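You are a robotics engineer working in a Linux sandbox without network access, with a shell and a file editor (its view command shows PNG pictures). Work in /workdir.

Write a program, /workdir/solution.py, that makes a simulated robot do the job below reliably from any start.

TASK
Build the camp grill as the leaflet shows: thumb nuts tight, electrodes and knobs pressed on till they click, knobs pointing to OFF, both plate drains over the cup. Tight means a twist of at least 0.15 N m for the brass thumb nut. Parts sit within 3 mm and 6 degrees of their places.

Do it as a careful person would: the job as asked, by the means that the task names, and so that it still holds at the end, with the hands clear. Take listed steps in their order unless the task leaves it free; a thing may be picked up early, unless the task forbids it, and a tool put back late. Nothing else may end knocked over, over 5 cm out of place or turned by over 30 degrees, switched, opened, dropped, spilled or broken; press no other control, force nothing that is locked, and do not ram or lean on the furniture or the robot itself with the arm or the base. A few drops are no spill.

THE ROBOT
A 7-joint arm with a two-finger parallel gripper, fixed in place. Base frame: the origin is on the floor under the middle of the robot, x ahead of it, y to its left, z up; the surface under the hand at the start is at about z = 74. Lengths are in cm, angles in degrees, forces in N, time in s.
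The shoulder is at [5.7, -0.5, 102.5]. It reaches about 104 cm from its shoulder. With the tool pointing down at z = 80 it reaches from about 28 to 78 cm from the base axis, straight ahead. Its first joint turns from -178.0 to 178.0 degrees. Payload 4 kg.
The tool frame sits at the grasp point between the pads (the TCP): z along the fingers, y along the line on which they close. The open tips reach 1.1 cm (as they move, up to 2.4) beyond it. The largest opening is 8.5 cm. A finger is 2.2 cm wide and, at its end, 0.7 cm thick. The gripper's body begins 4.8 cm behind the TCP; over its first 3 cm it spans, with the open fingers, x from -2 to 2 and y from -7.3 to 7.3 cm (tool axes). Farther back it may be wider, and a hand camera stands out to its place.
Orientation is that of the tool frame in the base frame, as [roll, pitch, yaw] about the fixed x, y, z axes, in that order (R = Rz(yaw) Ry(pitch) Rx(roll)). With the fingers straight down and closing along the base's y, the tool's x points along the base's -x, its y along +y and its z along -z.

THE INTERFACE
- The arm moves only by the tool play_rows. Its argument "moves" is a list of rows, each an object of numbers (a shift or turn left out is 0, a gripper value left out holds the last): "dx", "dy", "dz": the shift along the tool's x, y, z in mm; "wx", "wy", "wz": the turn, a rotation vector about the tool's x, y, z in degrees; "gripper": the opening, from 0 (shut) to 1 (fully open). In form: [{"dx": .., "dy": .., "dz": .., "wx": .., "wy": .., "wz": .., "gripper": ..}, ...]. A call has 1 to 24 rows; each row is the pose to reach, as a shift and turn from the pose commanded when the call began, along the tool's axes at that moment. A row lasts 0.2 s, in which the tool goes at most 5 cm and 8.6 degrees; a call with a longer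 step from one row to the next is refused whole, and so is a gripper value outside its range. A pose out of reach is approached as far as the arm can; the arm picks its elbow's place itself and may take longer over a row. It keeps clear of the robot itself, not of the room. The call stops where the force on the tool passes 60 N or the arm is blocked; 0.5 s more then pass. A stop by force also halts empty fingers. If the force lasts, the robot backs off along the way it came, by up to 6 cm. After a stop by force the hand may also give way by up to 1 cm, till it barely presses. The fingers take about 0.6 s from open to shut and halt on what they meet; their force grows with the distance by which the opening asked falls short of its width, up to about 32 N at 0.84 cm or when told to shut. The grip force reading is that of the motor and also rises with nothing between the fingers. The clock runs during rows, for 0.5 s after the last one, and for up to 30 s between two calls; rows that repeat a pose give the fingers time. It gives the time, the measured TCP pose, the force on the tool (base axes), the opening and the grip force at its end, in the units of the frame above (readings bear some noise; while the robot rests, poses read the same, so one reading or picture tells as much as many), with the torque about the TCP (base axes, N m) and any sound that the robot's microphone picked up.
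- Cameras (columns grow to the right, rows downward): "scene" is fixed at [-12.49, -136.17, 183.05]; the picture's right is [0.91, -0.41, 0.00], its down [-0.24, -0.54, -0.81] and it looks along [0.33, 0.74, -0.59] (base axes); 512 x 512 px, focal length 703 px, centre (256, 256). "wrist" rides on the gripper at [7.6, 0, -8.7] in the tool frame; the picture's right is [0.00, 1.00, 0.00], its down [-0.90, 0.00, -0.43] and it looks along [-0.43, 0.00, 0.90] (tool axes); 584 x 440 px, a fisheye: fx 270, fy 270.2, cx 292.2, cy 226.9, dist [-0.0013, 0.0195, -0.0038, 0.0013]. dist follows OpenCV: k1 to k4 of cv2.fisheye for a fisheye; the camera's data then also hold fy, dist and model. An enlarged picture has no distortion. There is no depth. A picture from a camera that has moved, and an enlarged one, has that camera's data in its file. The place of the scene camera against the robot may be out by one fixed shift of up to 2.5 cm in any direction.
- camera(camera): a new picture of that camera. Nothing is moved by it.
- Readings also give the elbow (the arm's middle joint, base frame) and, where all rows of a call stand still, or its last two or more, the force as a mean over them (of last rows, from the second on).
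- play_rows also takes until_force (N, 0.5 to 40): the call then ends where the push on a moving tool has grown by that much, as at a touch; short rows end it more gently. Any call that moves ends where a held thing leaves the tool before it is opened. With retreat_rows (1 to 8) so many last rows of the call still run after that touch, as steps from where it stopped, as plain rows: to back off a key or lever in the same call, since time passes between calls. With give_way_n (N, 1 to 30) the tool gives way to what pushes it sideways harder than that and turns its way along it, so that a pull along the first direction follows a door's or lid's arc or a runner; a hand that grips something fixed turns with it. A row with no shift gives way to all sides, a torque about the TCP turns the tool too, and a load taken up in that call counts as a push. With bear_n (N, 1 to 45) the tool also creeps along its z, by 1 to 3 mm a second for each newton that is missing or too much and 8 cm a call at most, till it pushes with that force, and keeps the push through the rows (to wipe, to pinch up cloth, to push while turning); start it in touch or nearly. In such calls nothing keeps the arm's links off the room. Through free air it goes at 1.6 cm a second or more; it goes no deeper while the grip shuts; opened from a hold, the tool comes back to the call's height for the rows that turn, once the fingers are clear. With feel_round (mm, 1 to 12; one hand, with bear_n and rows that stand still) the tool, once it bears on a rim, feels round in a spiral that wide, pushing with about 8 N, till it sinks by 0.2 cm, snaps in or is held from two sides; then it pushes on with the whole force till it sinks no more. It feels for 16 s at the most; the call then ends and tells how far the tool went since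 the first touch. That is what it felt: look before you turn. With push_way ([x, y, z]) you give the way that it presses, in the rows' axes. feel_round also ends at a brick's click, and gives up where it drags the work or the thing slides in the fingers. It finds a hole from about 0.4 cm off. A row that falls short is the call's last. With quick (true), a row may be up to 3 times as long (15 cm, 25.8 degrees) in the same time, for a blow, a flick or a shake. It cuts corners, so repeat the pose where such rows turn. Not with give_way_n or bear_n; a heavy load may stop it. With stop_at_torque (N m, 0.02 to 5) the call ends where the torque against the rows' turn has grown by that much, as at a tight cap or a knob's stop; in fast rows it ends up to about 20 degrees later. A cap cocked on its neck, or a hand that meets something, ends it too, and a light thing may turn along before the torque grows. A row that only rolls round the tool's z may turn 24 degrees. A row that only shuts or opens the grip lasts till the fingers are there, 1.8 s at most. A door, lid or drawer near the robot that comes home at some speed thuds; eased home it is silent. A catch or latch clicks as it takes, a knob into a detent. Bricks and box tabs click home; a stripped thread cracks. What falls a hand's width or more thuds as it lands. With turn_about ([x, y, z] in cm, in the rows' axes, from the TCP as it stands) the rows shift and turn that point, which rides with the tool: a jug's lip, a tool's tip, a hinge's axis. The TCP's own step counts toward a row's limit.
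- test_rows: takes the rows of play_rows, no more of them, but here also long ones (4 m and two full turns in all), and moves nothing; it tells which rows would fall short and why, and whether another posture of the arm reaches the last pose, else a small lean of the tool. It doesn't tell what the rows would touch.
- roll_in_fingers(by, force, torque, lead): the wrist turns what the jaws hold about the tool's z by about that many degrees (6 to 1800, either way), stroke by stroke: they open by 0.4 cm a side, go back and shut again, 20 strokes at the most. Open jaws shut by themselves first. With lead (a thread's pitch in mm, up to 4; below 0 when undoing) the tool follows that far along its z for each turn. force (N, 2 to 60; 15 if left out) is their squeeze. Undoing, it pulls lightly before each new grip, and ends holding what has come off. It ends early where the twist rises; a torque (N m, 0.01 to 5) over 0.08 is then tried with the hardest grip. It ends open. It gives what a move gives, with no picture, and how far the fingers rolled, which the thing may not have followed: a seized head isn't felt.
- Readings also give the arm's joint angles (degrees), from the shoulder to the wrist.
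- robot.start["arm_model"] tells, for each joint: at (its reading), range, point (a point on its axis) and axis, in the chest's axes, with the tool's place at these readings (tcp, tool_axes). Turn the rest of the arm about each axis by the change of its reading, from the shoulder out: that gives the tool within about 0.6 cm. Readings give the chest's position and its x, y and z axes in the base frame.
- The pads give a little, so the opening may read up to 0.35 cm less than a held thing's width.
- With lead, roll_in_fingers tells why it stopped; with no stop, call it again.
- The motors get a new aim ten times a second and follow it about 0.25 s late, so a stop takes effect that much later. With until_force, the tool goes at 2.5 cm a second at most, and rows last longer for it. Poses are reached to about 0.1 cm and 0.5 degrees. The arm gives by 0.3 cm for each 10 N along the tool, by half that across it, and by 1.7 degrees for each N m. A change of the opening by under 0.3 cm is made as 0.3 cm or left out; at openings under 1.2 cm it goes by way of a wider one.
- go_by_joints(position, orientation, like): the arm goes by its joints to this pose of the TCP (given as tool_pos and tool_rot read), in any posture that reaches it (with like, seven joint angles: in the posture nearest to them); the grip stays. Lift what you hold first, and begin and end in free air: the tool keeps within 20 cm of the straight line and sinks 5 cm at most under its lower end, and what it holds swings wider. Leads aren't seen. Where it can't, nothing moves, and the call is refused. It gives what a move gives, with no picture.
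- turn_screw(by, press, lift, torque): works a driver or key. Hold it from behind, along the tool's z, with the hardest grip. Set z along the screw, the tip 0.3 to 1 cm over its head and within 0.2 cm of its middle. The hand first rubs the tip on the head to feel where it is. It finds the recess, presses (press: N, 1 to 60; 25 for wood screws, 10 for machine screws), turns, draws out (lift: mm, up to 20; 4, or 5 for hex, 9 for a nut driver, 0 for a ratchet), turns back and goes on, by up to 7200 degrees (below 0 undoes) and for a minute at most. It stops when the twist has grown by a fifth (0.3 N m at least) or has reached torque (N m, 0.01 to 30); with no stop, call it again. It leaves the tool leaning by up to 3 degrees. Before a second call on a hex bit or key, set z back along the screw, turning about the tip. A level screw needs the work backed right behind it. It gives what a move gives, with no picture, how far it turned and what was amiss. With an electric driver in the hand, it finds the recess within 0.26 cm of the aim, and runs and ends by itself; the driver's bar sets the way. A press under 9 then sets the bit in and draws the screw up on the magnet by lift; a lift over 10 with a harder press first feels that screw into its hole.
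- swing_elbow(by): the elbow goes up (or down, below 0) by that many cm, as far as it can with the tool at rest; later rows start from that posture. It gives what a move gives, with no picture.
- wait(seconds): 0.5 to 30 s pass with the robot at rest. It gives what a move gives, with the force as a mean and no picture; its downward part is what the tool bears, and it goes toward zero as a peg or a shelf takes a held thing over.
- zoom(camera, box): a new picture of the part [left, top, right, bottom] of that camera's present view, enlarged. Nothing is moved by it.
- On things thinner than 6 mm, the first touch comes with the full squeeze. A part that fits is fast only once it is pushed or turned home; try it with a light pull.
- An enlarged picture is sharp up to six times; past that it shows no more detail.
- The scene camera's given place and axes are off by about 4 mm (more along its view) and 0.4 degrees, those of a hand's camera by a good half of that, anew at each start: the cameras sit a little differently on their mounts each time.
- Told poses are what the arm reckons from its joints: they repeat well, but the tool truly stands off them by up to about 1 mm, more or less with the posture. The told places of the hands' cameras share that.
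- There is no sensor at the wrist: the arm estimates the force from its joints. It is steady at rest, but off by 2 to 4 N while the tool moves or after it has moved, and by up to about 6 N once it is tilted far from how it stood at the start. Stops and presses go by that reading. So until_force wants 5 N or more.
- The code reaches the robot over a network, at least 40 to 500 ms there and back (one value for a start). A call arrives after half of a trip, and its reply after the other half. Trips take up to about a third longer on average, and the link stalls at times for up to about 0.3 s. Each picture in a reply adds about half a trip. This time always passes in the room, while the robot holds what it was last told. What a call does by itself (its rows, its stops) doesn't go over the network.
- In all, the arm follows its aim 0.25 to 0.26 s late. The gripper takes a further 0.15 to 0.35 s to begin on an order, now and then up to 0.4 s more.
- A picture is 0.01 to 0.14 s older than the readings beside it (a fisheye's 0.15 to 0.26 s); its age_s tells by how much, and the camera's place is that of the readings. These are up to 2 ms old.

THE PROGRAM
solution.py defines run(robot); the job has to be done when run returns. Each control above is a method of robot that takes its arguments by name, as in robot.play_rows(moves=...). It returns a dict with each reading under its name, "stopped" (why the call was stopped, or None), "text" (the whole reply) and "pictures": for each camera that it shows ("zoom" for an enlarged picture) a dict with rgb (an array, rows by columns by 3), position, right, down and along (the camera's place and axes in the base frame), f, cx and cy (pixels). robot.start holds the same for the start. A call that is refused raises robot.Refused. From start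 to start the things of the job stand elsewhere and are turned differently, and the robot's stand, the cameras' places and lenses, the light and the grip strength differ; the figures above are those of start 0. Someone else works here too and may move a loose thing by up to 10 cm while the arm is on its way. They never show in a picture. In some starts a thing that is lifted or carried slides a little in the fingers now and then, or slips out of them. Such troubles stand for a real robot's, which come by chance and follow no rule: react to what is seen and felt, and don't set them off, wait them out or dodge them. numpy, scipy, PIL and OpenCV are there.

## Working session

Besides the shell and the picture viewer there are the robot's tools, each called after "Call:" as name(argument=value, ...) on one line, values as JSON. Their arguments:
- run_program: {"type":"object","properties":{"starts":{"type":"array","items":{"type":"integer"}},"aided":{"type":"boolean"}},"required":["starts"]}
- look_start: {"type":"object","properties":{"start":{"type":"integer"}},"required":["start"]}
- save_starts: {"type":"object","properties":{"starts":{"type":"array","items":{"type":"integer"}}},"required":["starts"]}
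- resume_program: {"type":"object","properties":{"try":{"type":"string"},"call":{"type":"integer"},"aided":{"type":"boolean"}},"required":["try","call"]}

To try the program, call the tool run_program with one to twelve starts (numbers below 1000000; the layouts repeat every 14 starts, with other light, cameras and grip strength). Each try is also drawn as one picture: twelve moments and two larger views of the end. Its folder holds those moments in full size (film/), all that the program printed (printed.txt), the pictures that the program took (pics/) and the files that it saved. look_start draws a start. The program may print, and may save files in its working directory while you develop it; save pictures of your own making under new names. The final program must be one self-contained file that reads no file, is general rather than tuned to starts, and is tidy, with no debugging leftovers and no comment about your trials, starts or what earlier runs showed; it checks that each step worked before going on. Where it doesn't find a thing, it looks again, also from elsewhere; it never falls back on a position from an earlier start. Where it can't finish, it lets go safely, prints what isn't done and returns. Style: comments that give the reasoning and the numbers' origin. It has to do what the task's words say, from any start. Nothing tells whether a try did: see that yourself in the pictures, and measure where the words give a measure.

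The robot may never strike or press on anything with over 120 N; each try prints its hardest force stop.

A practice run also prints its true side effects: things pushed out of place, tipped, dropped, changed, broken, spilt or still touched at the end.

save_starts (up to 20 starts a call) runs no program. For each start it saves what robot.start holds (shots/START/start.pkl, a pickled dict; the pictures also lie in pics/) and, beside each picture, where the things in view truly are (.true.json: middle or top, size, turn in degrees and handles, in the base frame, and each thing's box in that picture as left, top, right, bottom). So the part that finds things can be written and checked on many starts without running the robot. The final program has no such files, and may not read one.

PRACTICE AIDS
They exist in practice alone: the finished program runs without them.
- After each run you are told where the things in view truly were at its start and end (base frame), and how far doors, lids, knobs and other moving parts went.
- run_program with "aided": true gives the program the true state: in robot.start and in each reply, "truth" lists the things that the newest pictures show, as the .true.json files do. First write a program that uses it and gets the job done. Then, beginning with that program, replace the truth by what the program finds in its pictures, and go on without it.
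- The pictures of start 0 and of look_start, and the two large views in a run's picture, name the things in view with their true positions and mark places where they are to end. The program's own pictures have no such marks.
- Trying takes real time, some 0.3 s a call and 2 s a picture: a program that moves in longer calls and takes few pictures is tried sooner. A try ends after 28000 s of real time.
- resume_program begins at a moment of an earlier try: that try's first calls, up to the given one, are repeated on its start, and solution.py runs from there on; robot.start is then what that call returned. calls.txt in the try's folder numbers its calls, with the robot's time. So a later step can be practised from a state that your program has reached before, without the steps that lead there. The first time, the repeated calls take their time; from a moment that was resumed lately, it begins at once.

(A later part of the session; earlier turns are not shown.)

```bash
cd /workdir && ls && cat src/a_geometry.py
```

```text
__pycache__
base.py
box_fit.pkl
dev.py
mbox.py
mont.py
mparts.py
pics
probe1.py
probe2.py
probe3.py
probe4.py
probe5.py
probe6.py
runs
shots
solution.py
src
start0
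t.py
tri.py
view.py
import cv2
import numpy as np
from scipy.spatial import ConvexHull
from scipy.spatial.transform import Rotation

EX, EY, EZ = np.eye(3)


# ---------------------------------------------------------------- poses (4 x 4 matrices, cm and degrees)

def unit(v):
    v = np.asarray(v, float)
    return v / np.linalg.norm(v, axis=-1, keepdims=True).clip(1e-12)


def rot(axis, degrees):
    return Rotation.from_rotvec(unit(axis) * degrees, degrees=True).as_matrix()


def rotvec(R):
    return Rotation.from_matrix(R[:3, :3]).as_rotvec(degrees=True)


def pose(R=None, p=(0, 0, 0)):
    T = np.eye(4)
    if R is not None:
        T[:3, :3] = R
    T[:3, 3] = p
    return T


def flat_pose(x, y, z, yaw=0.0):
    return pose(rot(EZ, yaw), (x, y, z))


def inv(T):
    return pose(T[:3, :3].T, -T[:3, :3].T @ T[:3, 3])


def apply(T, points):
    return np.asarray(points, float) @ T[:3, :3].T + T[:3, 3]


def shifted(T, by):
    return pose(T[:3, :3], T[:3, 3] + by)


def turned(T, R, about):
    return pose(R @ T[:3, :3], about + R @ (T[:3, 3] - about))


def heading(v):
    return float(np.degrees(np.arctan2(v[1], v[0])))


def towards(degrees):
    return np.array([np.cos(np.radians(degrees)), np.sin(np.radians(degrees)), 0.0])


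def wrap(degrees, period=360.0):
    return (degrees + period / 2) % period - period / 2


def angle(a, b):
    return float(np.degrees(np.arccos(np.clip(unit(a) @ unit(b), -1, 1))))


def align(a, b):
    """The smallest rotation that takes direction a to direction b."""
    axis = np.cross(a, b)
    return rot(axis, angle(a, b)) if np.linalg.norm(axis) > 1e-9 else np.eye(3)


def hand_down(camera_heading):
    """Tool axes with the fingers straight down and the camera on the side of this heading."""
    x = towards(camera_heading)
    return np.c_[x, np.cross(-EZ, x), -EZ]


# ---------------------------------------------------------------- shapes: unions of convex solids, with their edges

class Solid:
    """A convex body lofted through rings of points; each edge keeps the normals of its two faces."""

    def __init__(self, rings, drawn=True):
        rings = np.asarray(rings, float)
        self.corners = rings.reshape(-1, 3)
        self.middle = self.corners.mean(0)
        self.radius = np.linalg.norm(self.corners - self.middle, axis=1).max()
        self.planes = np.unique(ConvexHull(self.corners).equations.round(4), axis=0)
        following = np.roll(rings, -1, axis=1)
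        sides = unit(np.cross(following[1:] - rings[:-1], rings[1:] - following[:-1]))
        outward = rings[:-1] + following[:-1] - 2 * rings[:-1].mean(1, keepdims=True)
        sides *= np.sign((sides * outward).sum())
        cap = np.broadcast_to(unit(np.cross(rings[0] - rings[0].mean(0), following[0] - rings[0]).sum(0)), rings[:1].shape)
        cap = cap * np.sign(cap[0, 0] @ (rings[-1].mean(0) - rings[0].mean(0)))
        faces = np.concatenate([-cap, sides, cap])
        around = np.stack([rings, following, faces[:-1], faces[1:]], 2).reshape(-1, 4, 3)
        along = np.stack([rings[:-1], rings[1:], sides, np.roll(sides, 1, axis=1)], 2).reshape(-1, 4, 3)
        self.edges = np.concatenate([around, along]) if drawn else np.zeros((0, 4, 3))


def prism(outline, low, high, axes=(0, 1, 2), drawn=True):
    """An outline in two of the axes, drawn out along the third."""
    rings = np.zeros((2, len(outline), 3))
    rings[:, :, axes[:2]] = outline
    rings[:, :, axes[2]] = [[low], [high]]
    return Solid(rings, drawn)


def block(x0, x1, y0, y1, z0, z1, drawn=True):
    return prism([(x0, y0), (x1, y0), (x1, y1), (x0, y1)], z0, z1, drawn=drawn)


def circle(x, y, z, r, count=24):
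    a = np.arange(count) * 2 * np.pi / count
    return np.c_[x + r * np.cos(a), y + r * np.sin(a), np.full(count, z)]


def lathe(profile, x=0.0, y=0.0, along_y=False, count=24, drawn=True):
    """A convex profile of (radius, height) pairs turned about a z axis, or about the y axis."""
    rings = np.array([circle(x, y, z, r, count) for r, z in profile])
    return Solid(rings[:, :, [0, 2, 1]] if along_y else rings, drawn)


def mark(points, normal):
    """A closed line on a face, such as a hole's rim or a painted sign."""
    points = np.asarray(points, float)
    normal = np.broadcast_to(unit(normal), points.shape)
    return np.stack([points, np.roll(points, -1, axis=0), normal, normal], 1)


class Shape:
    SHARP = np.cos(np.radians(28))  # flatter creases only show where they are the outline

    def __init__(self, solids, marks=(), spacing=0.3, counts=None):
        self.solids = solids
        self.corners = np.concatenate([s.corners for s in solids])
        self.middle = (self.corners.min(0) + self.corners.max(0)) / 2
        self.radius = np.linalg.norm(self.corners - self.middle, axis=1).max()
        edges = np.concatenate([s.edges for s in solids] + list(marks))
        sharp = (edges[:, 2] * edges[:, 3]).sum(1) < self.SHARP
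        sharp[len(edges) - sum(len(m) for m in marks):] = True
        length = np.linalg.norm(edges[:, 1] - edges[:, 0], axis=1)
        self.counts = np.maximum(1, np.round(length / spacing)).astype(int) if counts is None else counts
        index = np.repeat(np.arange(len(edges)), self.counts)
        part = np.concatenate([(np.arange(n) + 0.5) / n for n in self.counts])[:, None]
        edges = edges[index]
        self.points = edges[:, 0] * (1 - part) + edges[:, 1] * part
        self.tangents = unit(edges[:, 1] - edges[:, 0])
        self.normals = edges[:, 2:]
        self.sharp = sharp[index]
        self.weights = np.minimum(1.0, (length / self.counts / spacing)[index])

    def facing(self, eye):
        """Indices of the edge points that show as a line from this eye point, were nothing in front of them."""
        front = np.einsum('nij,nj->ni', self.normals, unit(eye - self.points)) > 0
        return np.flatnonzero((front[:, 0] != front[:, 1]) | (self.sharp & front[:, 0]))

    def hides(self, points, eye, grow=-0.015):
        """Which points have a solid between them and the eye (each ray is clipped by the solid's planes)."""
        hidden = np.zeros(len(points), bool)
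        rays = eye - points
        lengths = (rays * rays).sum(1)
        for solid in self.solids:
            to_middle = solid.middle - points
            nearest = ((to_middle * rays).sum(1) / lengths).clip(0, 1)
            miss = ((to_middle - nearest[:, None] * rays) ** 2).sum(1)
            test = np.flatnonzero((miss < (solid.radius + grow + 0.05) ** 2) & ~hidden)
            if len(test):
                height = points[test] @ solid.planes[:, :3].T + solid.planes[:, 3] - grow
                rate = rays[test] @ solid.planes[:, :3].T
                rate[np.abs(rate) < 1e-9] = 1e-9
                cross = -height / rate
                enter = np.where(rate < 0, cross, 0).max(1)
                leave = np.where(rate > 0, cross, 1).min(1)
                hidden[test] = enter < leave
        return hidden

    def gap(self, points):
        """A lower bound of each point's distance from the shape; below 0 inside."""
        return np.min([(points @ s.planes[:, :3].T + s.planes[:, 3]).max(1) for s in self.solids], axis=0)


# ---------------------------------------------------------------- pictures

class Picture:
    """A picture with its camera model. `told` is the camera's pose as reported, `mount` the error of that pose."""

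    def __init__(self, data, mount=None):
        self.rgb = data.get('rgb')
        u, _, vt = np.linalg.svd(np.array([data['right'], data['down'], data['along']], float).T)
        self.told = pose(u @ vt, data['position'])
        self.mount = np.eye(4) if mount is None else mount
        self.focal = np.array([data['f'], data.get('fy', data['f'])], float)
        self.centre = np.array([data['cx'], data['cy']], float) - 0.5
        self.dist = np.array(data['dist'], float) if data.get('model') == 'fisheye' else None
        self.blockers = []
        self._slopes = None

    @property
    def pose(self):
        return self.told @ self.mount

    @property
    def eye(self):
        return self.pose[:3, 3]

    def _bent(self, t):
        return t * (1 + np.polyval(self.dist[::-1], t * t) * t * t)

    def pixel(self, points):
        q = apply(inv(self.pose), points)
        if self.dist is None:
            return self.centre + self.focal * q[..., :2] / q[..., 2:].clip(1e-3)
        r = np.linalg.norm(q[..., :2], axis=-1, keepdims=True) + 1e-9
        return self.centre + self.focal * q[..., :2] / r * self._bent(np.arctan2(r, q[..., 2:]).clip(0, 1.6))

    def ray(self, pixels):
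        xy = (np.asarray(pixels, float) - self.centre) / self.focal
        r = np.linalg.norm(xy, axis=-1, keepdims=True) + 1e-9
        t = np.arctan(r) if self.dist is None else r
        for _ in range(0 if self.dist is None else 6):
            t = t * r / self._bent(t)
        return np.concatenate([np.sin(t) * xy / r, np.cos(t)], -1) @ self.pose[:3, :3].T

    def on_level(self, pixels, z):
        d = self.ray(pixels)
        return self.eye + d * (z - self.eye[2]) / d[..., 2:]

    def inside(self, pixels, margin=0):
        size = np.array(self.rgb.shape[1::-1])
        return ((pixels >= margin) & (pixels <= size - 1 - margin)).all(-1)

    def blocked(self, points):
        """Which points are behind the things known to stand in this picture: the hand, a held part, the box."""
        hidden = np.zeros(len(points), bool)
        for shape, T, grow in self.blockers:
            hidden |= shape.hides(apply(inv(T), points), apply(inv(T), self.eye), grow)
        return hidden

    @property
    def slopes(self):
        """Colour gradients. The square root lifts edges on the dark parts; the unit is the picture's own grain."""
        if self._slopes is None:
            image = cv2.GaussianBlur(np.sqrt(self.rgb.astype(np.float32) + 6), (0, 0), 0.9)
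            gx, gy = (cv2.Sobel(image, cv2.CV_32F, *order, scale=1 / 8) for order in ((1, 0), (0, 1)))
            grain = np.median(np.sqrt((gx * gx + gy * gy).sum(2))[::4, ::4]) + 0.02
            self._slopes = gx / grain, gy / grain
        return self._slopes


def sample(image, pixels):
    """Bilinear lookup at an array (rows, columns, 2) of pixel places."""
    pixels = pixels.astype(np.float32)
    return cv2.remap(image, pixels[..., 0], pixels[..., 1], cv2.INTER_LINEAR, borderMode=cv2.BORDER_REPLICATE)


# ---------------------------------------------------------------- fitting a shape's edges to pictures

class Edges:
    """The visible edge points of a posed shape in one picture, and the picture's edges found across them."""
    PEAKS = 5

    def __init__(self, shape, T, picture, reach, most=700, keep=None):
        eye = apply(inv(T), picture.eye)
        index = shape.facing(eye)
        if keep is not None:
            index = index[keep(shape.points[index])]
        index = index[picture.inside(picture.pixel(apply(T, shape.points[index])), 4)]
        index = index[~shape.hides(shape.points[index], eye)]
        index = index[~picture.blocked(apply(T, shape.points[index]))]
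        if len(index) > most:
            index = index[np.linspace(0, len(index) - 1, most).astype(int)]
        points = apply(T, shape.points[index])
        pixels = picture.pixel(points)
        # derivative[n, k]: how pixel n moves when its point moves along base axis k
        derivative = (picture.pixel(points[:, None] + 0.01 * np.eye(3)) - pixels[:, None]) / 0.01
        scale = np.linalg.norm(derivative, axis=(1, 2)) / np.sqrt(2)
        along = np.einsum('nk,nkc->nc', shape.tangents[index] @ T[:3, :3].T, derivative)
        self.weights = shape.weights[index] * np.minimum(1, 1.5 * np.linalg.norm(along, axis=1) / scale)
        along = unit(along)
        self.across = along[:, ::-1] * [1, -1]
        self.index, self.points, self.pixels, self.picture = index, points, pixels, picture
        self.pull = np.einsum('nkc,nc->nk', derivative, self.across)
        self.scale = float(np.median(scale)) if len(index) else 1.0
        self.reach = int(np.clip(reach * self.scale, 5, 70))
        self.offsets = self.strengths = np.zeros((0, self.PEAKS))
        self.profile = np.zeros((len(index), 2 * self.reach + 1), np.float32)
        if len(index):
            self._find_peaks(along)

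    def _find_peaks(self, along):
        steps = np.arange(-self.reach, self.reach + 1)
        line = self.pixels[:, None] + steps[:, None] * self.across[:, None]
        gx, gy = (sum(sample(g, line + k * along[:, None]) for k in (-2, 0, 2)) / 3 for g in self.picture.slopes)
        ax, ay = self.across[:, 0, None, None], self.across[:, 1, None, None]
        response = np.linalg.norm(gx * ax + gy * ay, axis=2)
        askew = np.linalg.norm(gx * ay - gy * ax, axis=2)
        value = np.maximum(0, response - 1.5 * askew) ** 2 * self.picture.inside(line)
        value = value / (value + 3.0 ** 2)  # an edge three times the grain counts half
        left, mid, right = response[:, :-2], response[:, 1:-1], response[:, 2:]
        peaks = np.where((mid > left) & (mid >= right), value[:, 1:-1], 0)
        self.profile[:, 1:-1] = peaks
        best = np.argsort(-peaks * (1 - 0.5 * np.abs(steps[1:-1]) / self.reach), axis=1)[:, :self.PEAKS]
        fine = 0.5 * (left - right) / np.minimum(left - 2 * mid + right, -1e-6)
        self.offsets = steps[1:-1][best] + np.take_along_axis(fine, best, 1).clip(-0.5, 0.5)
        self.strengths = np.take_along_axis(peaks, best, 1)

    def motion(self, pivot):
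        """Pixels across each edge for a shift (cm) and a turn (degrees) of the shape about the pivot."""
        return np.c_[self.pull, np.radians(np.cross(self.points - pivot, self.pull))]

    def support(self, width=1.5):
        """For each point, how well an edge of the picture lies on it (0 to 1)."""
        return (self.strengths * np.exp(-0.5 * (self.offsets / width) ** 2)).max(1, initial=0)


def best_guess(found, jacobians, spread, width, rng):
    """Random search, narrowed round by round, for the step that puts most model edges on picture edges."""
    tables = []
    for e in found:
        blur = max(1.0, width * e.scale)
        kernel = np.exp(-0.5 * (np.arange(-int(2 * blur), int(2 * blur) + 1) / blur) ** 2)
        padded = np.pad(e.profile, ((0, 0), (len(kernel) // 2,) * 2))
        table = np.max([k * padded[:, i:i + e.profile.shape[1]] for i, k in enumerate(kernel)], axis=0)
        table[:, [0, -1]] = 0
        tables.append(table * e.weights[:, None])
    total = sum(e.weights.sum() for e in found)
    elite = np.zeros((1, len(spread)))
    for size in (1.0, 0.35, 0.15, 0.07):
        tries = np.r_[elite, elite[rng.integers(len(elite), size=1200)] + rng.normal(size=(1200, len(spread))) * spread * size]
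        score = -0.004 * total * ((tries / spread) ** 2).sum(1)
        for e, J, table in zip(found, jacobians, tables):
            column = np.rint(tries @ J.T + e.reach).astype(int).clip(0, 2 * e.reach)
            score += table[np.arange(len(J)), column].sum(1)
        elite = tries[np.argsort(-score)[:25]]
    return elite[0]


def settle(found, jacobians, spread, step, so_far, widths=(3.0, 2.0, 1.5, 1.2, 1.2)):
    """Least squares with soft matches between model and picture edges; returns the step and its covariance."""
    J = np.concatenate(jacobians)
    offsets, strengths, weights = (np.concatenate([getattr(e, k) for e in found]) for k in ('offsets', 'strengths', 'weights'))
    for width in widths:
        match = strengths * np.exp(-0.5 * ((offsets - (J @ step)[:, None]) / width) ** 2)
        # Neighbouring points share their errors, so each counts as a tenth of a measurement good to 1 px.
        match *= (0.1 * weights / (match.sum(1) + 0.1))[:, None]
        information = J.T @ (J * match.sum(1)[:, None]) + np.diag(spread ** -2.0)
        step = np.linalg.solve(information, J.T @ (match * offsets).sum(1) - so_far / spread ** 2)
    return step, np.linalg.inv(information)


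def moved(T, twist, pivot):
    return shifted(turned(T, Rotation.from_rotvec(twist[3:], degrees=True).as_matrix(), pivot), twist[:3])


def support(found):
    total = sum(e.weights.sum() for e in found)
    return float(sum(e.support() @ e.weights for e in found) / (total + 10))


def fit(shape, T, pictures, freedom, pivot=None, keep=None, search=True):
    """Moves a shape onto the pictures. Each row of freedom is a twist that it may be off by (one sigma).

    Returns the pose, the share of its visible edges that the pictures show, and the sigma left along each row
    as a share of that row.
    """
    freedom = np.asarray(freedom, float)
    pivot = apply(T, shape.middle) if pivot is None else pivot
    spread, so_far = np.ones(len(freedom)), np.zeros(len(freedom))
    slack = np.linalg.norm(freedom[:, :3], axis=1).max() + np.radians(np.linalg.norm(freedom[:, 3:], axis=1).max()) * shape.radius / 2
    rng = np.random.default_rng(0)
    covariance = np.diag(spread)
    for size in ((1.0, 0.4, 0, 0) if search else (0, 0)):
        found = [Edges(shape, T, p, max(0.15, 2.2 * slack * size), 350 if size else 900, keep) for p in pictures]
        found = [e for e in found if len(e.index)]
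        if not found:
            return T, 0.0, spread
        jacobians = [e.motion(pivot) @ freedom.T for e in found]
        step = best_guess(found, jacobians, spread * size, 0.1 * slack * size, rng) if size else 0 * spread
        step, covariance = settle(found, jacobians, spread, step, so_far)
        so_far = so_far + step
        T = moved(T, step @ freedom, pivot)
        pivot = pivot + (step @ freedom)[:3]
    return T, support([Edges(shape, T, p, 0, 900, keep) for p in pictures]), np.sqrt(np.diag(covariance))


def on_table(shift, turn):
    """The freedom of a thing that rests on a level surface."""
    return np.diag([shift, shift, 0, 0, 0, turn])[[0, 1, 5]]
```

```bash
cd /workdir && cat src/c_arm.py && cat dev.py && cat mbox.py && cat mparts.py && cat probe6.py
```

```text
# ---------------------------------------------------------------- the arm

class Kinematics:
    """The arm model of robot.start, used to plan only poses that the arm can take."""

    def __init__(self, start):
        model = start['arm_model']
        chest = pose(np.array(start['chest axes']).T, start['chest position'])
        self.at, self.limits = np.array(model['at']), np.array(model['range'])
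        self.points = apply(chest, model['point'])
        self.axes = unit(np.array(model['axis']) @ chest[:3, :3].T)
        self.tool = chest @ pose(Rotation.from_matrix(np.array(model['tool_axes']).T).as_matrix(), model['tcp'])
        self.column = self.points[0] * [1, 1, 0]
        self.shoulder = np.array([*self.column[:2], self.points[1, 2]])
        self.wrist = apply(inv(self.tool), self.points[5])

    def forward(self, joints):
        turns = Rotation.from_rotvec(self.axes * (joints - self.at)[:, None], degrees=True).as_matrix()
        R, shift, points, axes = np.eye(3), np.zeros(3), [], []
        for turn, point, axis in zip(turns, self.points, self.axes):
            points.append(R @ point + shift)
            axes.append(R @ axis)
            shift, R = shift + R @ (point - turn @ point), R @ turn
        return pose(R, shift) @ self.tool, np.array(points), np.array(axes)

    def polar(self, T):
        """A tool pose as bearing, radius and height about the first joint, lean (2) and the camera's heading.

        Straight lines in these numbers go round the robot and never cross the last joint's end stop.
        """
        bearing = heading(T[:3, 3] - self.column)
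        R = rot(EZ, -bearing) @ T[:3, :3]
        lean = align(-EZ, R[:, 2])
        radius = np.linalg.norm((T[:3, 3] - self.column)[:2])
        return np.array([bearing, radius, T[2, 3], *rotvec(lean)[:2], heading(lean.T @ R[:, 0])])

    def from_polar(self, v):
        lean = Rotation.from_rotvec([v[3], v[4], 0], degrees=True).as_matrix()
        return pose(rot(EZ, v[0]) @ lean @ hand_down(v[5]), self.column + v[1] * towards(v[0]) + v[2] * EZ)

    def stretch(self, T):
        return float(np.linalg.norm(apply(T, self.wrist) - self.shoulder))

    def solve(self, T, joints=None):
        """Joint angles for a pose with the elbow up, 3 degrees clear of all limits; None if there are none."""
        if joints is None:
            bearing = heading(apply(T, self.wrist) - self.column)
            joints = np.array([bearing, 30, 0, 80, 0, 70, 0.0])
            joints[6] = self.polar(T)[5] + self.polar(T)[0] - bearing
            joints[6] = wrap(joints[6])
        for _ in range(40):
            now, points, axes = self.forward(joints)
            error = np.r_[T[:3, 3] - now[:3, 3], 20 * np.radians(rotvec(T @ now.T))]  # a radian counts as 20 cm
            if np.linalg.norm(error) < 0.05:
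                return joints
            J = np.r_[np.cross(axes, now[:3, 3] - points).T, 20 * axes.T]
            step = np.degrees(J.T @ np.linalg.solve(J @ J.T + np.eye(6), error))
            joints = np.clip(joints + step * min(1, 20 / np.abs(step).max()), self.limits[:, 0] + 3, self.limits[:, 1] - 3)
        return None
import json, sys, os, glob, pickle
sys.path.insert(0,'/workdir/src')
for _f in sorted(glob.glob('/workdir/src/[a-y]_*.py')): exec(compile(open(_f).read(),_f,'exec'))
np.set_printoptions(precision=3,suppress=True,linewidth=170)
def load(path,mount=None):
    path=path[:-4] if path.endswith('.png') else path
    p=json.load(open(path+'.json')); p['rgb']=cv2.imread(path+'.png')[...,::-1].copy(); return Picture(p,mount)
def zooms(run,mount=None): return {int(f.split('/')[-1].split('_')[0]):load(f,mount) for f in sorted(glob.glob(f'/workdir/runs/{run}/pics/*zoom.png'))}
def overlay(pic,items,k=1,gamma=1.0,keep=None):
    im=(255*(pic.rgb/255.)**gamma).astype(np.uint8)[...,::-1].copy()
    if k!=1: im=cv2.resize(im,None,fx=k,fy=k,interpolation=cv2.INTER_CUBIC)
    for shape,T in items:
        e=Edges(shape,T,pic,0,5000,keep)
        for (u,v),s in zip(e.pixels,e.support()):
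            cv2.circle(im,(int(((u+.5)*k-.5)*16),int(((v+.5)*k-.5)*16)),12,(0,255,0) if s>.4 else (255,0,255),-1,cv2.LINE_AA,4)
    return im
def tile(ims,cols,out,size=None):
    if size: ims=[cv2.resize(i,None,fx=size/max(i.shape[:2]),fy=size/max(i.shape[:2]),interpolation=cv2.INTER_AREA) for i in ims]
    h=max(i.shape[0] for i in ims); w=max(i.shape[1] for i in ims)
    W=np.zeros((h*((len(ims)+cols-1)//cols),w*cols,3),np.uint8)
    for i,im in enumerate(ims): W[i//cols*h:i//cols*h+im.shape[0],i%cols*w:i%cols*w+im.shape[1]]=im
    cv2.imwrite(out,W)
def fit_params(build,params,T,pics,free,freedom,cal=None,rounds=6,reach=0.35,sig=0.2,verbose=True,pic_slack=0.0):
    """params dict; free names; freedom rows for the pose; cal: sigma vector(6) for the mount or None"""
    params=dict(params); freedom=np.asarray(freedom,float).reshape(-1,6); mount=pics[0].mount.copy()
    n=len(free); m=len(freedom); c=0 if cal is None else 6
    spread=np.r_[np.full(n,sig),np.ones(m),cal if c else []]; so_far=np.zeros(len(spread))
    for it in range(rounds):
        S=build(params); D=[(build({**params,k:params[k]+0.01},S.counts).points-S.points)/0.01 for k in free]
        pivot=apply(T,S.middle)
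        found=[Edges(S,T,p,reach,1500) for p in pics]; found=[e for e in found if len(e.index)]
        Js=[]
        for e in found:
            J=[np.array([((d[e.index]@T[:3,:3].T)*e.pull).sum(1) for d in D]).reshape(n,len(e.index)).T, e.motion(pivot)@freedom.T]
            if c:
                C=e.picture.pose; M=-e.motion(C[:3,3]); J.append(np.c_[M[:,:3]@C[:3,:3],M[:,3:]@C[:3,:3]])
            Js.append(np.concatenate(J,1))
        w=max(1.3,reach*found[0].scale*0.6*0.6**it)
        step,cov=settle(found,Js,spread,0*spread,so_far*0.3,(w,w,w*.8,w*.8,max(1.2,w*.7)))
        so_far+=step
        for k,s in zip(free,step): params[k]+=s
        T=moved(T,step[n:n+m]@freedom,pivot)
        if c:
            mount=mount@moved(np.eye(4),step[-6:],np.zeros(3))
            for p in pics: p.mount=mount
        if verbose: print(it,round(w,1),round(support(found),3),end=' | ')
    sd=np.sqrt(np.diag(cov))
    if verbose:
        print(); print(', '.join(f'{k}={params[k]:.3f}({s:.3f})' for k,s in zip(free,sd)))
        print('pose',T[:3,3],heading(T[:3,0]),rotvec(T),'mount',mount[:3,3],rotvec(mount))
    return params,T,mount
from dev import *
P0=dict(W=15.6,yf=-6.3,yb=11.7,H=7.5,t=0.3,fl=2.0,z0=0.8,dy=-12.4,dz=5.2,rx=2.95,ry=-10.4,rz=3.5,rlz=4.3,div=0.2,dh=7.5,
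 bx=7.75,sy=7.8,pr=0.7,pz=3.7,sr=0.25,sz=5.3,ex=3.0,ey=0.1,er=0.72,eh=0.35,ez=3.45,kx=9.3,ky=-9.6,kr=0.32,kz=7.0,kf=0.2,
 f0=-3.6,f1=-4.8,b0=3.7,b1=5.0,ni=0.95,nz=2.9,so=2.7,sh=4.2,fi=2.5,fh=5.0,ft=0.25,fx=1.3,
 c0=15.6,c1=15.85,c2=16.4,c3=16.7,cz=6.0,czl=2.8,ca=-3.5,cb=-1.3,cc=6.8,cd=9.0,ct=0.25,cx0=7.2,cx1=9.3)
def build(p,counts=None):
    g=type('g',(),p); S=[];M=[]
    S+=[block(-g.W,g.W,g.yf,g.yb,g.z0,g.fl),block(-g.W,g.W,g.yf,g.yf+g.t,g.fl,g.H),block(-g.W,g.W,g.yb-g.t,g.yb,g.fl,g.H),block(-g.div,g.div,g.yf+g.t,g.yb-g.t,g.fl,g.dh)]
    S+=[block(-g.rx,g.rx,g.ry,g.yf,g.z0,g.rz),block(-g.rx,g.rx,g.dy,g.ry,g.z0,g.rlz)]
    for s in (-1,1):
        S+=[block(s*(g.W-g.t),s*g.W,g.yf,g.yb,g.fl,g.H),block(s*g.rx,s*g.W,g.dy,g.yf,g.z0,g.dz)]
        S+=[lathe([(g.pr,g.fl),(g.pr,g.pz)],s*g.bx,g.sy),lathe([(g.sr,g.pz),(g.sr,g.sz)],s*g.bx,g.sy,count=16),lathe([(g.er,g.fl),(g.er,g.ez)],s*g.ex,g.ey),lathe([(g.kr,g.dz),(g.kr,g.kz)],s*g.kx,g.ky,count=16)]
        M+=[mark(circle(s*g.ex,g.ey,g.ez,g.eh,16),EZ)]
        for a,b,d in ((g.f0,g.f1,-1),(g.b0,g.b1,1)):
            x=s*g.bx
            S+=[block(x-g.ni,x+g.ni,a,b,g.fl,g.nz)]
            for u in (-1,1):
                S+=[block(x+u*g.ni,x+u*g.so,a,b,g.fl,g.sh),block(x+u*g.fi,x+u*g.so,a,b+d*g.ft,g.sh,g.fh),block(x+u*g.fx,x+u*g.fi,b,b+d*g.ft,g.sh,g.fh)]
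        for a,b,d in ((g.ca,g.cb,1),(g.cd,g.cc,-1)):
            S+=[block(s*g.W,s*g.c1,a+d*g.ct,b,g.czl,g.cz),block(s*g.c2,s*g.c3,a+d*g.ct,b,g.czl,g.cz),block(s*g.W,s*g.c3,a,a+d*g.ct,g.czl,g.cz)]
        o=g.yb-g.W
        S+=[block(s*g.cx0,s*(g.cx1-g.ct),g.yb,g.c1+o,g.czl,g.cz),block(s*g.cx0,s*(g.cx1-g.ct),g.c2+o,g.c3+o,g.czl,g.cz),block(s*(g.cx1-g.ct),s*g.cx1,g.yb,g.c3+o,g.czl,g.cz)]
    return Shape(S,M,0.25,counts)
if __name__=='__main__':
    Z=zooms('006_start2'); pics=[v for k,v in Z.items() if k not in (14,15,16,17)]+[Z[14],Z[16]]
    T=flat_pose(48.1,9.2,74,-87)
    p,T,m=fit_params(build,P0,T,pics,[],on_table(.2,.5),cal=[.3,.3,.3,.4,.4,.4],rounds=5,reach=0.6)
    free=[k for k in P0 if k not in ('H','kf','c0','yb')]
    p,T,m=fit_params(build,P0,T,pics,free,np.diag([.2,.2,.2,0,0,.5])[[0,1,2,5]],cal=[.3,.3,.3,.4,.4,.4],rounds=7,reach=0.25)
    pickle.dump((p,T,m),open('box_fit.pkl','wb'))
    S=build(p)
    tile([overlay(Z[k],[(S,T)],1.5,0.7) for k in (22,23,30,40)],2,'pics/m1.png')
from dev import *
_,_,mount=pickle.load(open('box_fit.pkl','rb'))
Z=zooms('007_start2',mount); N=sorted(Z); ZT=73.8
def G(p): return type('g',(),p)
def burner(p,c=None):
    g=G(p)
    S=[lathe([(g.r,g.y0),(g.r,g.y1),(g.r2,g.y2)],along_y=True),lathe([(g.rr,g.ra),(g.rr,g.rb)],along_y=True),
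       prism([(-1.1,g.t0),(1.1,g.t0),(1.1,g.t1),(g.tx,7.1),(-g.tx,7.1),(-1.1,g.t1)],-g.th,g.th)]
    M=[mark(circle(0,g.hy,g.th,g.hr,16),EZ)]
    for i in range(12):
        for s in (-1,1):
            R=rot(EY,s*g.ha*30); M.append(mark(circle(0,g.h0+i*g.hd,g.r,0.1,6)@R.T,R@EZ))
    return Shape(S,M,0.15,c)
def plate(s):
  def f(p,c=None):
    g=G(p); W=g.W
    S=[block(-W,W,g.y0,g.y1,g.z0,g.z1),block(-W,-W+g.t,g.y0,g.y1,g.z1,g.H),block(W-g.t,W,g.y0,g.y1,g.z1,g.H),block(-W,W,g.y1-g.t,g.y1,g.z1,g.H),
       block(-s*W,s*g.gx,g.y0,g.y0+g.t,g.z1,g.H),block(s*g.l0,s*g.l1,g.ly,g.y0,g.lz0,g.lz1)]
    for a in (-1,1):
        for y,d in ((g.y0,1),(g.y1,-1)): S.append(block(a*(W-g.fi),a*(W-g.fi-g.fw),y+d*g.fy,y+d*(g.fy+g.fw),0,g.z0))
    if s<0:
        for i in range(8): x=(i-3.5)*g.rd; S.append(block(x-g.rw,x+g.rw,g.r0,g.r1,g.z1,g.rz))
    return Shape(S,[],0.25,c)
  return f
def tent(p,c=None):
    g=G(p); return Shape([prism([(-g.w,0),(g.w,0),(g.w,g.s),(0,g.h),(-g.w,g.s)],-g.l,g.l,(0,2,1))],[],0.15,c)
def electrode(p,c=None):
    g=G(p); return Shape([lathe([(g.r0,g.z0),(g.r1,g.z1),(g.r1,0)],count=16),lathe([(g.r,0),(g.r,g.z2),(g.r3,g.z3)]),lathe([(g.rp,g.z3),(g.rp,g.z4-0.2),(0.02,g.z4)],count=8)],[],0.08,c)
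def knob(p,c=None):
    g=G(p); return Shape([lathe([(g.r,0),(g.r,g.z1),(g.r2,g.z2)],count=32),prism([(-g.w,g.b0),(g.w,g.b0),(g.w,g.b1),(g.w2,g.b2),(-g.w2,g.b2),(-g.w,g.b1)],g.z2,g.h)],[mark([(-g.tw,g.t0,g.h),(g.tw,g.t0,g.h),(0,g.t1,g.h)],EZ)],0.1,c)
def nut(p,c=None):
    g=G(p); a=np.arange(36)*np.pi/18; r=g.r+g.a*np.cos(6*a)
    ring=lambda k,z: np.c_[(r-k)*np.cos(a),(r-k)*np.sin(a),0*a+z]
    return Shape([lathe([(g.rc,0),(g.rc,g.z0)]),Solid([ring(g.k,g.z0),ring(0,g.z0+g.k),ring(0,g.h-g.k2),ring(g.k,g.h)])],[mark(circle(0,0,g.h,g.hr,16),EZ)],0.08,c)
def cup(p,c=None):
    g=G(p); a,b,t=g.a,g.b,g.t
    return Shape([block(-a,a,-b,b,0,g.f),block(-a,-a+t,-b,b,g.f,g.h),block(a-t,a,-b,b,g.f,g.h),block(-a+t,a-t,-b,-b+t,g.f,g.h),block(-a+t,a-t,b-t,b,g.f,g.h)],[],0.15,c)
def guard(p,c=None):
    g=G(p); return Shape([prism([(-g.l,0),(g.l,0),(g.l,8-g.cz),(g.l-g.cx,8),(-g.l+g.cx,8),(-g.l,8-g.cz)],-g.t,g.t,(0,2,1))],[],0.2,c)
def wood(p,c=None):
    g=G(p); return Shape([block(-g.a,g.a,-g.b,g.b,0,g.h)],[mark(circle(s*g.x,0,g.h,g.r,16),EZ) for s in (-1,1)],0.15,c)
F6=np.diag([.3,.3,.3,3,3,3]); F3=on_table(.3,3); F4=np.diag([.3,.3,.1,0,0,3])[[0,1,2,5]]
jobs={
'burner':(burner,dict(r=.85,y0=-7.1,y1=3.2,r2=.3,y2=4.2,rr=.9,ra=-6.9,rb=-6.2,t0=3.6,t1=6.5,tx=.5,th=.18,hy=5.9,hr=.35,ha=1.2,h0=-4.9,hd=.71),flat_pose(32.4,37.8,ZT+1.5,172)@pose(rot(EX,-4)),range(0,15),F6,[]),
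'flat':(plate(1),dict(W=7.55,y0=-8.2,y1=9.5,z0=.7,z1=1.1,t=.4,H=2.7,gx=4.9,l0=4.95,l1=7.15,ly=-9.5,lz0=.7,lz1=1.1,fi=.2,fy=.2,fw=1.5),flat_pose(53.7,36.7,ZT,-93),range(15,21),F3,[]),
'rib':(plate(-1),dict(W=7.55,y0=-8.2,y1=9.5,z0=.7,z1=1.1,t=.4,H=2.7,gx=4.9,l0=4.95,l1=7.15,ly=-9.5,lz0=.7,lz1=1.1,fi=.2,fy=.2,fw=1.5,rd=1.63,rw=.28,r0=-6,r1=8.2,rz=1.4),flat_pose(52.7,-20.1,ZT,-94),range(28,36),F3,[]),
'tent':(tent,dict(w=2.4,s=1,h=2.15,l=4.85),flat_pose(36.6,-30.8,ZT,-179),range(36,46,2),F4,['h']),
'electrode':(electrode,dict(r0=.22,z0=-1.2,r1=.34,z1=-1.0,r=.65,z2=1.55,r3=.35,z3=1.85,rp=.08,z4=2.55),pose(np.c_[np.cross(EZ,towards(-99)),EZ,towards(-99)],(29.4,-32.7,ZT+.65)),range(37,46,2),np.diag([.3,.3,.2,0,0,3])[[0,1,2,5]],[]),
'knob':(knob,dict(r=1.9,z1=.5,r2=1.45,z2=1.3,w=.55,b0=-1.6,b1=.95,w2=.1,b2=1.65,h=2.8,tw=.3,t0=.4,t1=1.4),flat_pose(56.5,-35.8,ZT,-132),range(46,52,2),F3,[]),
'nut':(nut,dict(r=1.11,a=.09,rc=.7,z0=.7,k=.15,k2=.15,h=2.0,hr=.3),flat_pose(66,-38.3,ZT,-32),range(47,52,2),F3,[]),
'cup':(cup,dict(a=2.8,b=1.9,t=.27,f=.3,h=3.6),flat_pose(34,62.1,ZT,105),range(24,28),F3,[]),
'guard':(guard,dict(l=8.9,cz=1.2,cx=1.2,t=.15),flat_pose(50.5,51.3,ZT+.6,25),range(21,24),np.diag([.3,.3,.2,3,3,1]),[]),
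'sguard':(guard,dict(l=5.8,cz=1.2,cx=1.2,t=.15),flat_pose(47.5,57.6,ZT+.6,25),range(21,24),np.diag([.3,.3,.2,3,3,1]),[]),
}
c=Z[86].on_level([[496,996-584],[482,1079-584]],ZT+2)
jobs['wood']=(wood,dict(a=4,b=2,h=2,x=2,r=.38),flat_pose(*c.mean(0)[:2],ZT,heading(c[0]-c[1])),[28,30,32,34,36,38,40,44],F3,[])
if __name__=='__main__':
  ims=[]
  for name in sys.argv[1:] or jobs:
    b,p,T,idx,F,fixed=jobs[name]; pics=[Z[N[i]] for i in idx]; print('==',name)
    T,s,_=fit(b(p),T,pics,F); print(round(s,2),end=' ')
    p,T,_=fit_params(b,p,T,pics,[k for k in p if k not in fixed],F,rounds=7,reach=0.25,verbose=True)
    ims+=[overlay(pics[i],[(b(p),T)],1,0.6) for i in ((4,5) if name=='burner' else (1,2) if name!='flat' else (2,3))]
  tile(ims,4,'pics/m1.png',480)
import sys; sys.path.insert(0,'/workdir')
from dev import *
import time
class A:
    def __init__(s,robot): s.r=robot; s.K=Kinematics(robot.start); s.take(robot.start)
    def take(s,r):
        s.last=r; s.T=pose(Rotation.from_euler('xyz',r['tool_rot'],degrees=True).as_matrix(),r['tool_pos']); return r
    def rows(s,Ts,**kw):
        D=[inv(s.T)@T for T in Ts]
        return s.take(s.r.play_rows(moves=[dict(zip(('dx','dy','dz','wx','wy','wz'),map(float,np.r_[d[:3,3]*10,rotvec(d)]))) for d in D],**kw))
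    def swing(s,v):
        v=np.array(v,float)
        for _ in range(4):
            a=s.K.polar(s.T); fine=[s.K.from_polar(a+(v-a)*t) for t in np.linspace(0,1,21)]
            n=int(np.ceil(20*max(max(np.linalg.norm((x-y)[:3,3])/4.5,np.linalg.norm(rotvec(inv(x)@y))/8) for x,y in zip(fine,fine[1:]))))
            Ts=[s.K.from_polar(a+(v-a)*t) for t in np.arange(1,n+1)/n]+[fine[-1]]
            r=s.rows(Ts[:20])
            if 'out of reach' in r['text']: print('OOR',r['text'])
            if len(Ts)<=20: break
        pass
def run(robot):
    t0=time.time(); a=A(robot)
    v=a.K.polar(a.T); pass
    T=a.K.from_polar([-50,48,108,0,-12,0]); q=a.K.solve(T)
    v[2]=108; v[1]=45; v[5]=np.sign(robot.start['joint angles'][6])*120
    T=a.K.from_polar(v)
    r=a.take(robot.go_by_joints(position=list(map(float,T[:3,3])),orientation=list(map(float,Rotation.from_matrix(T[:3,:3]).as_euler('xyz',degrees=True))),like=list(map(float,a.K.solve(T)))))
    for i,az in enumerate(range(-50,95,24)):
        a.swing([az,48 if i%2==0 else 52,108,0,-10 if i%2==0 else -28,0]); rec(a,'survey',robot.camera(camera='wrist'))

    b=[t for t in robot.start['truth'] if t['name']=='green fire box'][0]
    B=flat_pose(*b['centre'][:2],74,b['yaw']); C=apply(B,[0,0,5])
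    w0=Picture(robot.start['pictures']['wrist']); HC=inv(pose(Rotation.from_euler('xyz',robot.start['tool_rot'],degrees=True).as_matrix(),robot.start['tool_pos']))@w0.told
    def zoom(P,tag):
        w0.told=a.T@HC; u=w0.pixel(P); lo=np.maximum(u.min(0),0); hi=np.minimum(u.max(0),[584,440])
        rec(a,tag,robot.zoom(camera='wrist',box=[float(x) for x in (*lo,*hi)]))
    az=heading(C-a.K.column)
    for h,lean in ((0,0),(120,0),(0,-25),(-120,0)):
        R=rot(EZ,az)@rot(EY,lean)@hand_down(h); eye=C-(R@rot(EY,-12)@EZ)*(34 if lean==0 else 38)
        T=pose(R,eye-R@HC[:3,3]); a.swing(a.K.polar(T)); a.take(robot.wait(seconds=.5))
        zoom(apply(B,[[x,y,z] for x in (-16.5,16.5) for y in (-12.5,12.5) for z in (2,7)]),'cal')
    for g in (1,0.6,0.25):
        a.take(robot.play_rows(moves=[dict(gripper=g)]*2))
        k=a.last['grip_width']/2+1.5
        zoom(apply(a.T,[[x,y,z] for x in (-1.5,1.5) for y in (-k,k) for z in (-2,3)]),'pad')
    pickle.dump((REC,robot.start),open('rec.pkl','wb'))
REC=[]
def rec(a,tag,r): REC.append((tag,list(r['pictures'].values())[0],a.T.copy(),a.last['grip_width'],a.last['joint angles']))
```

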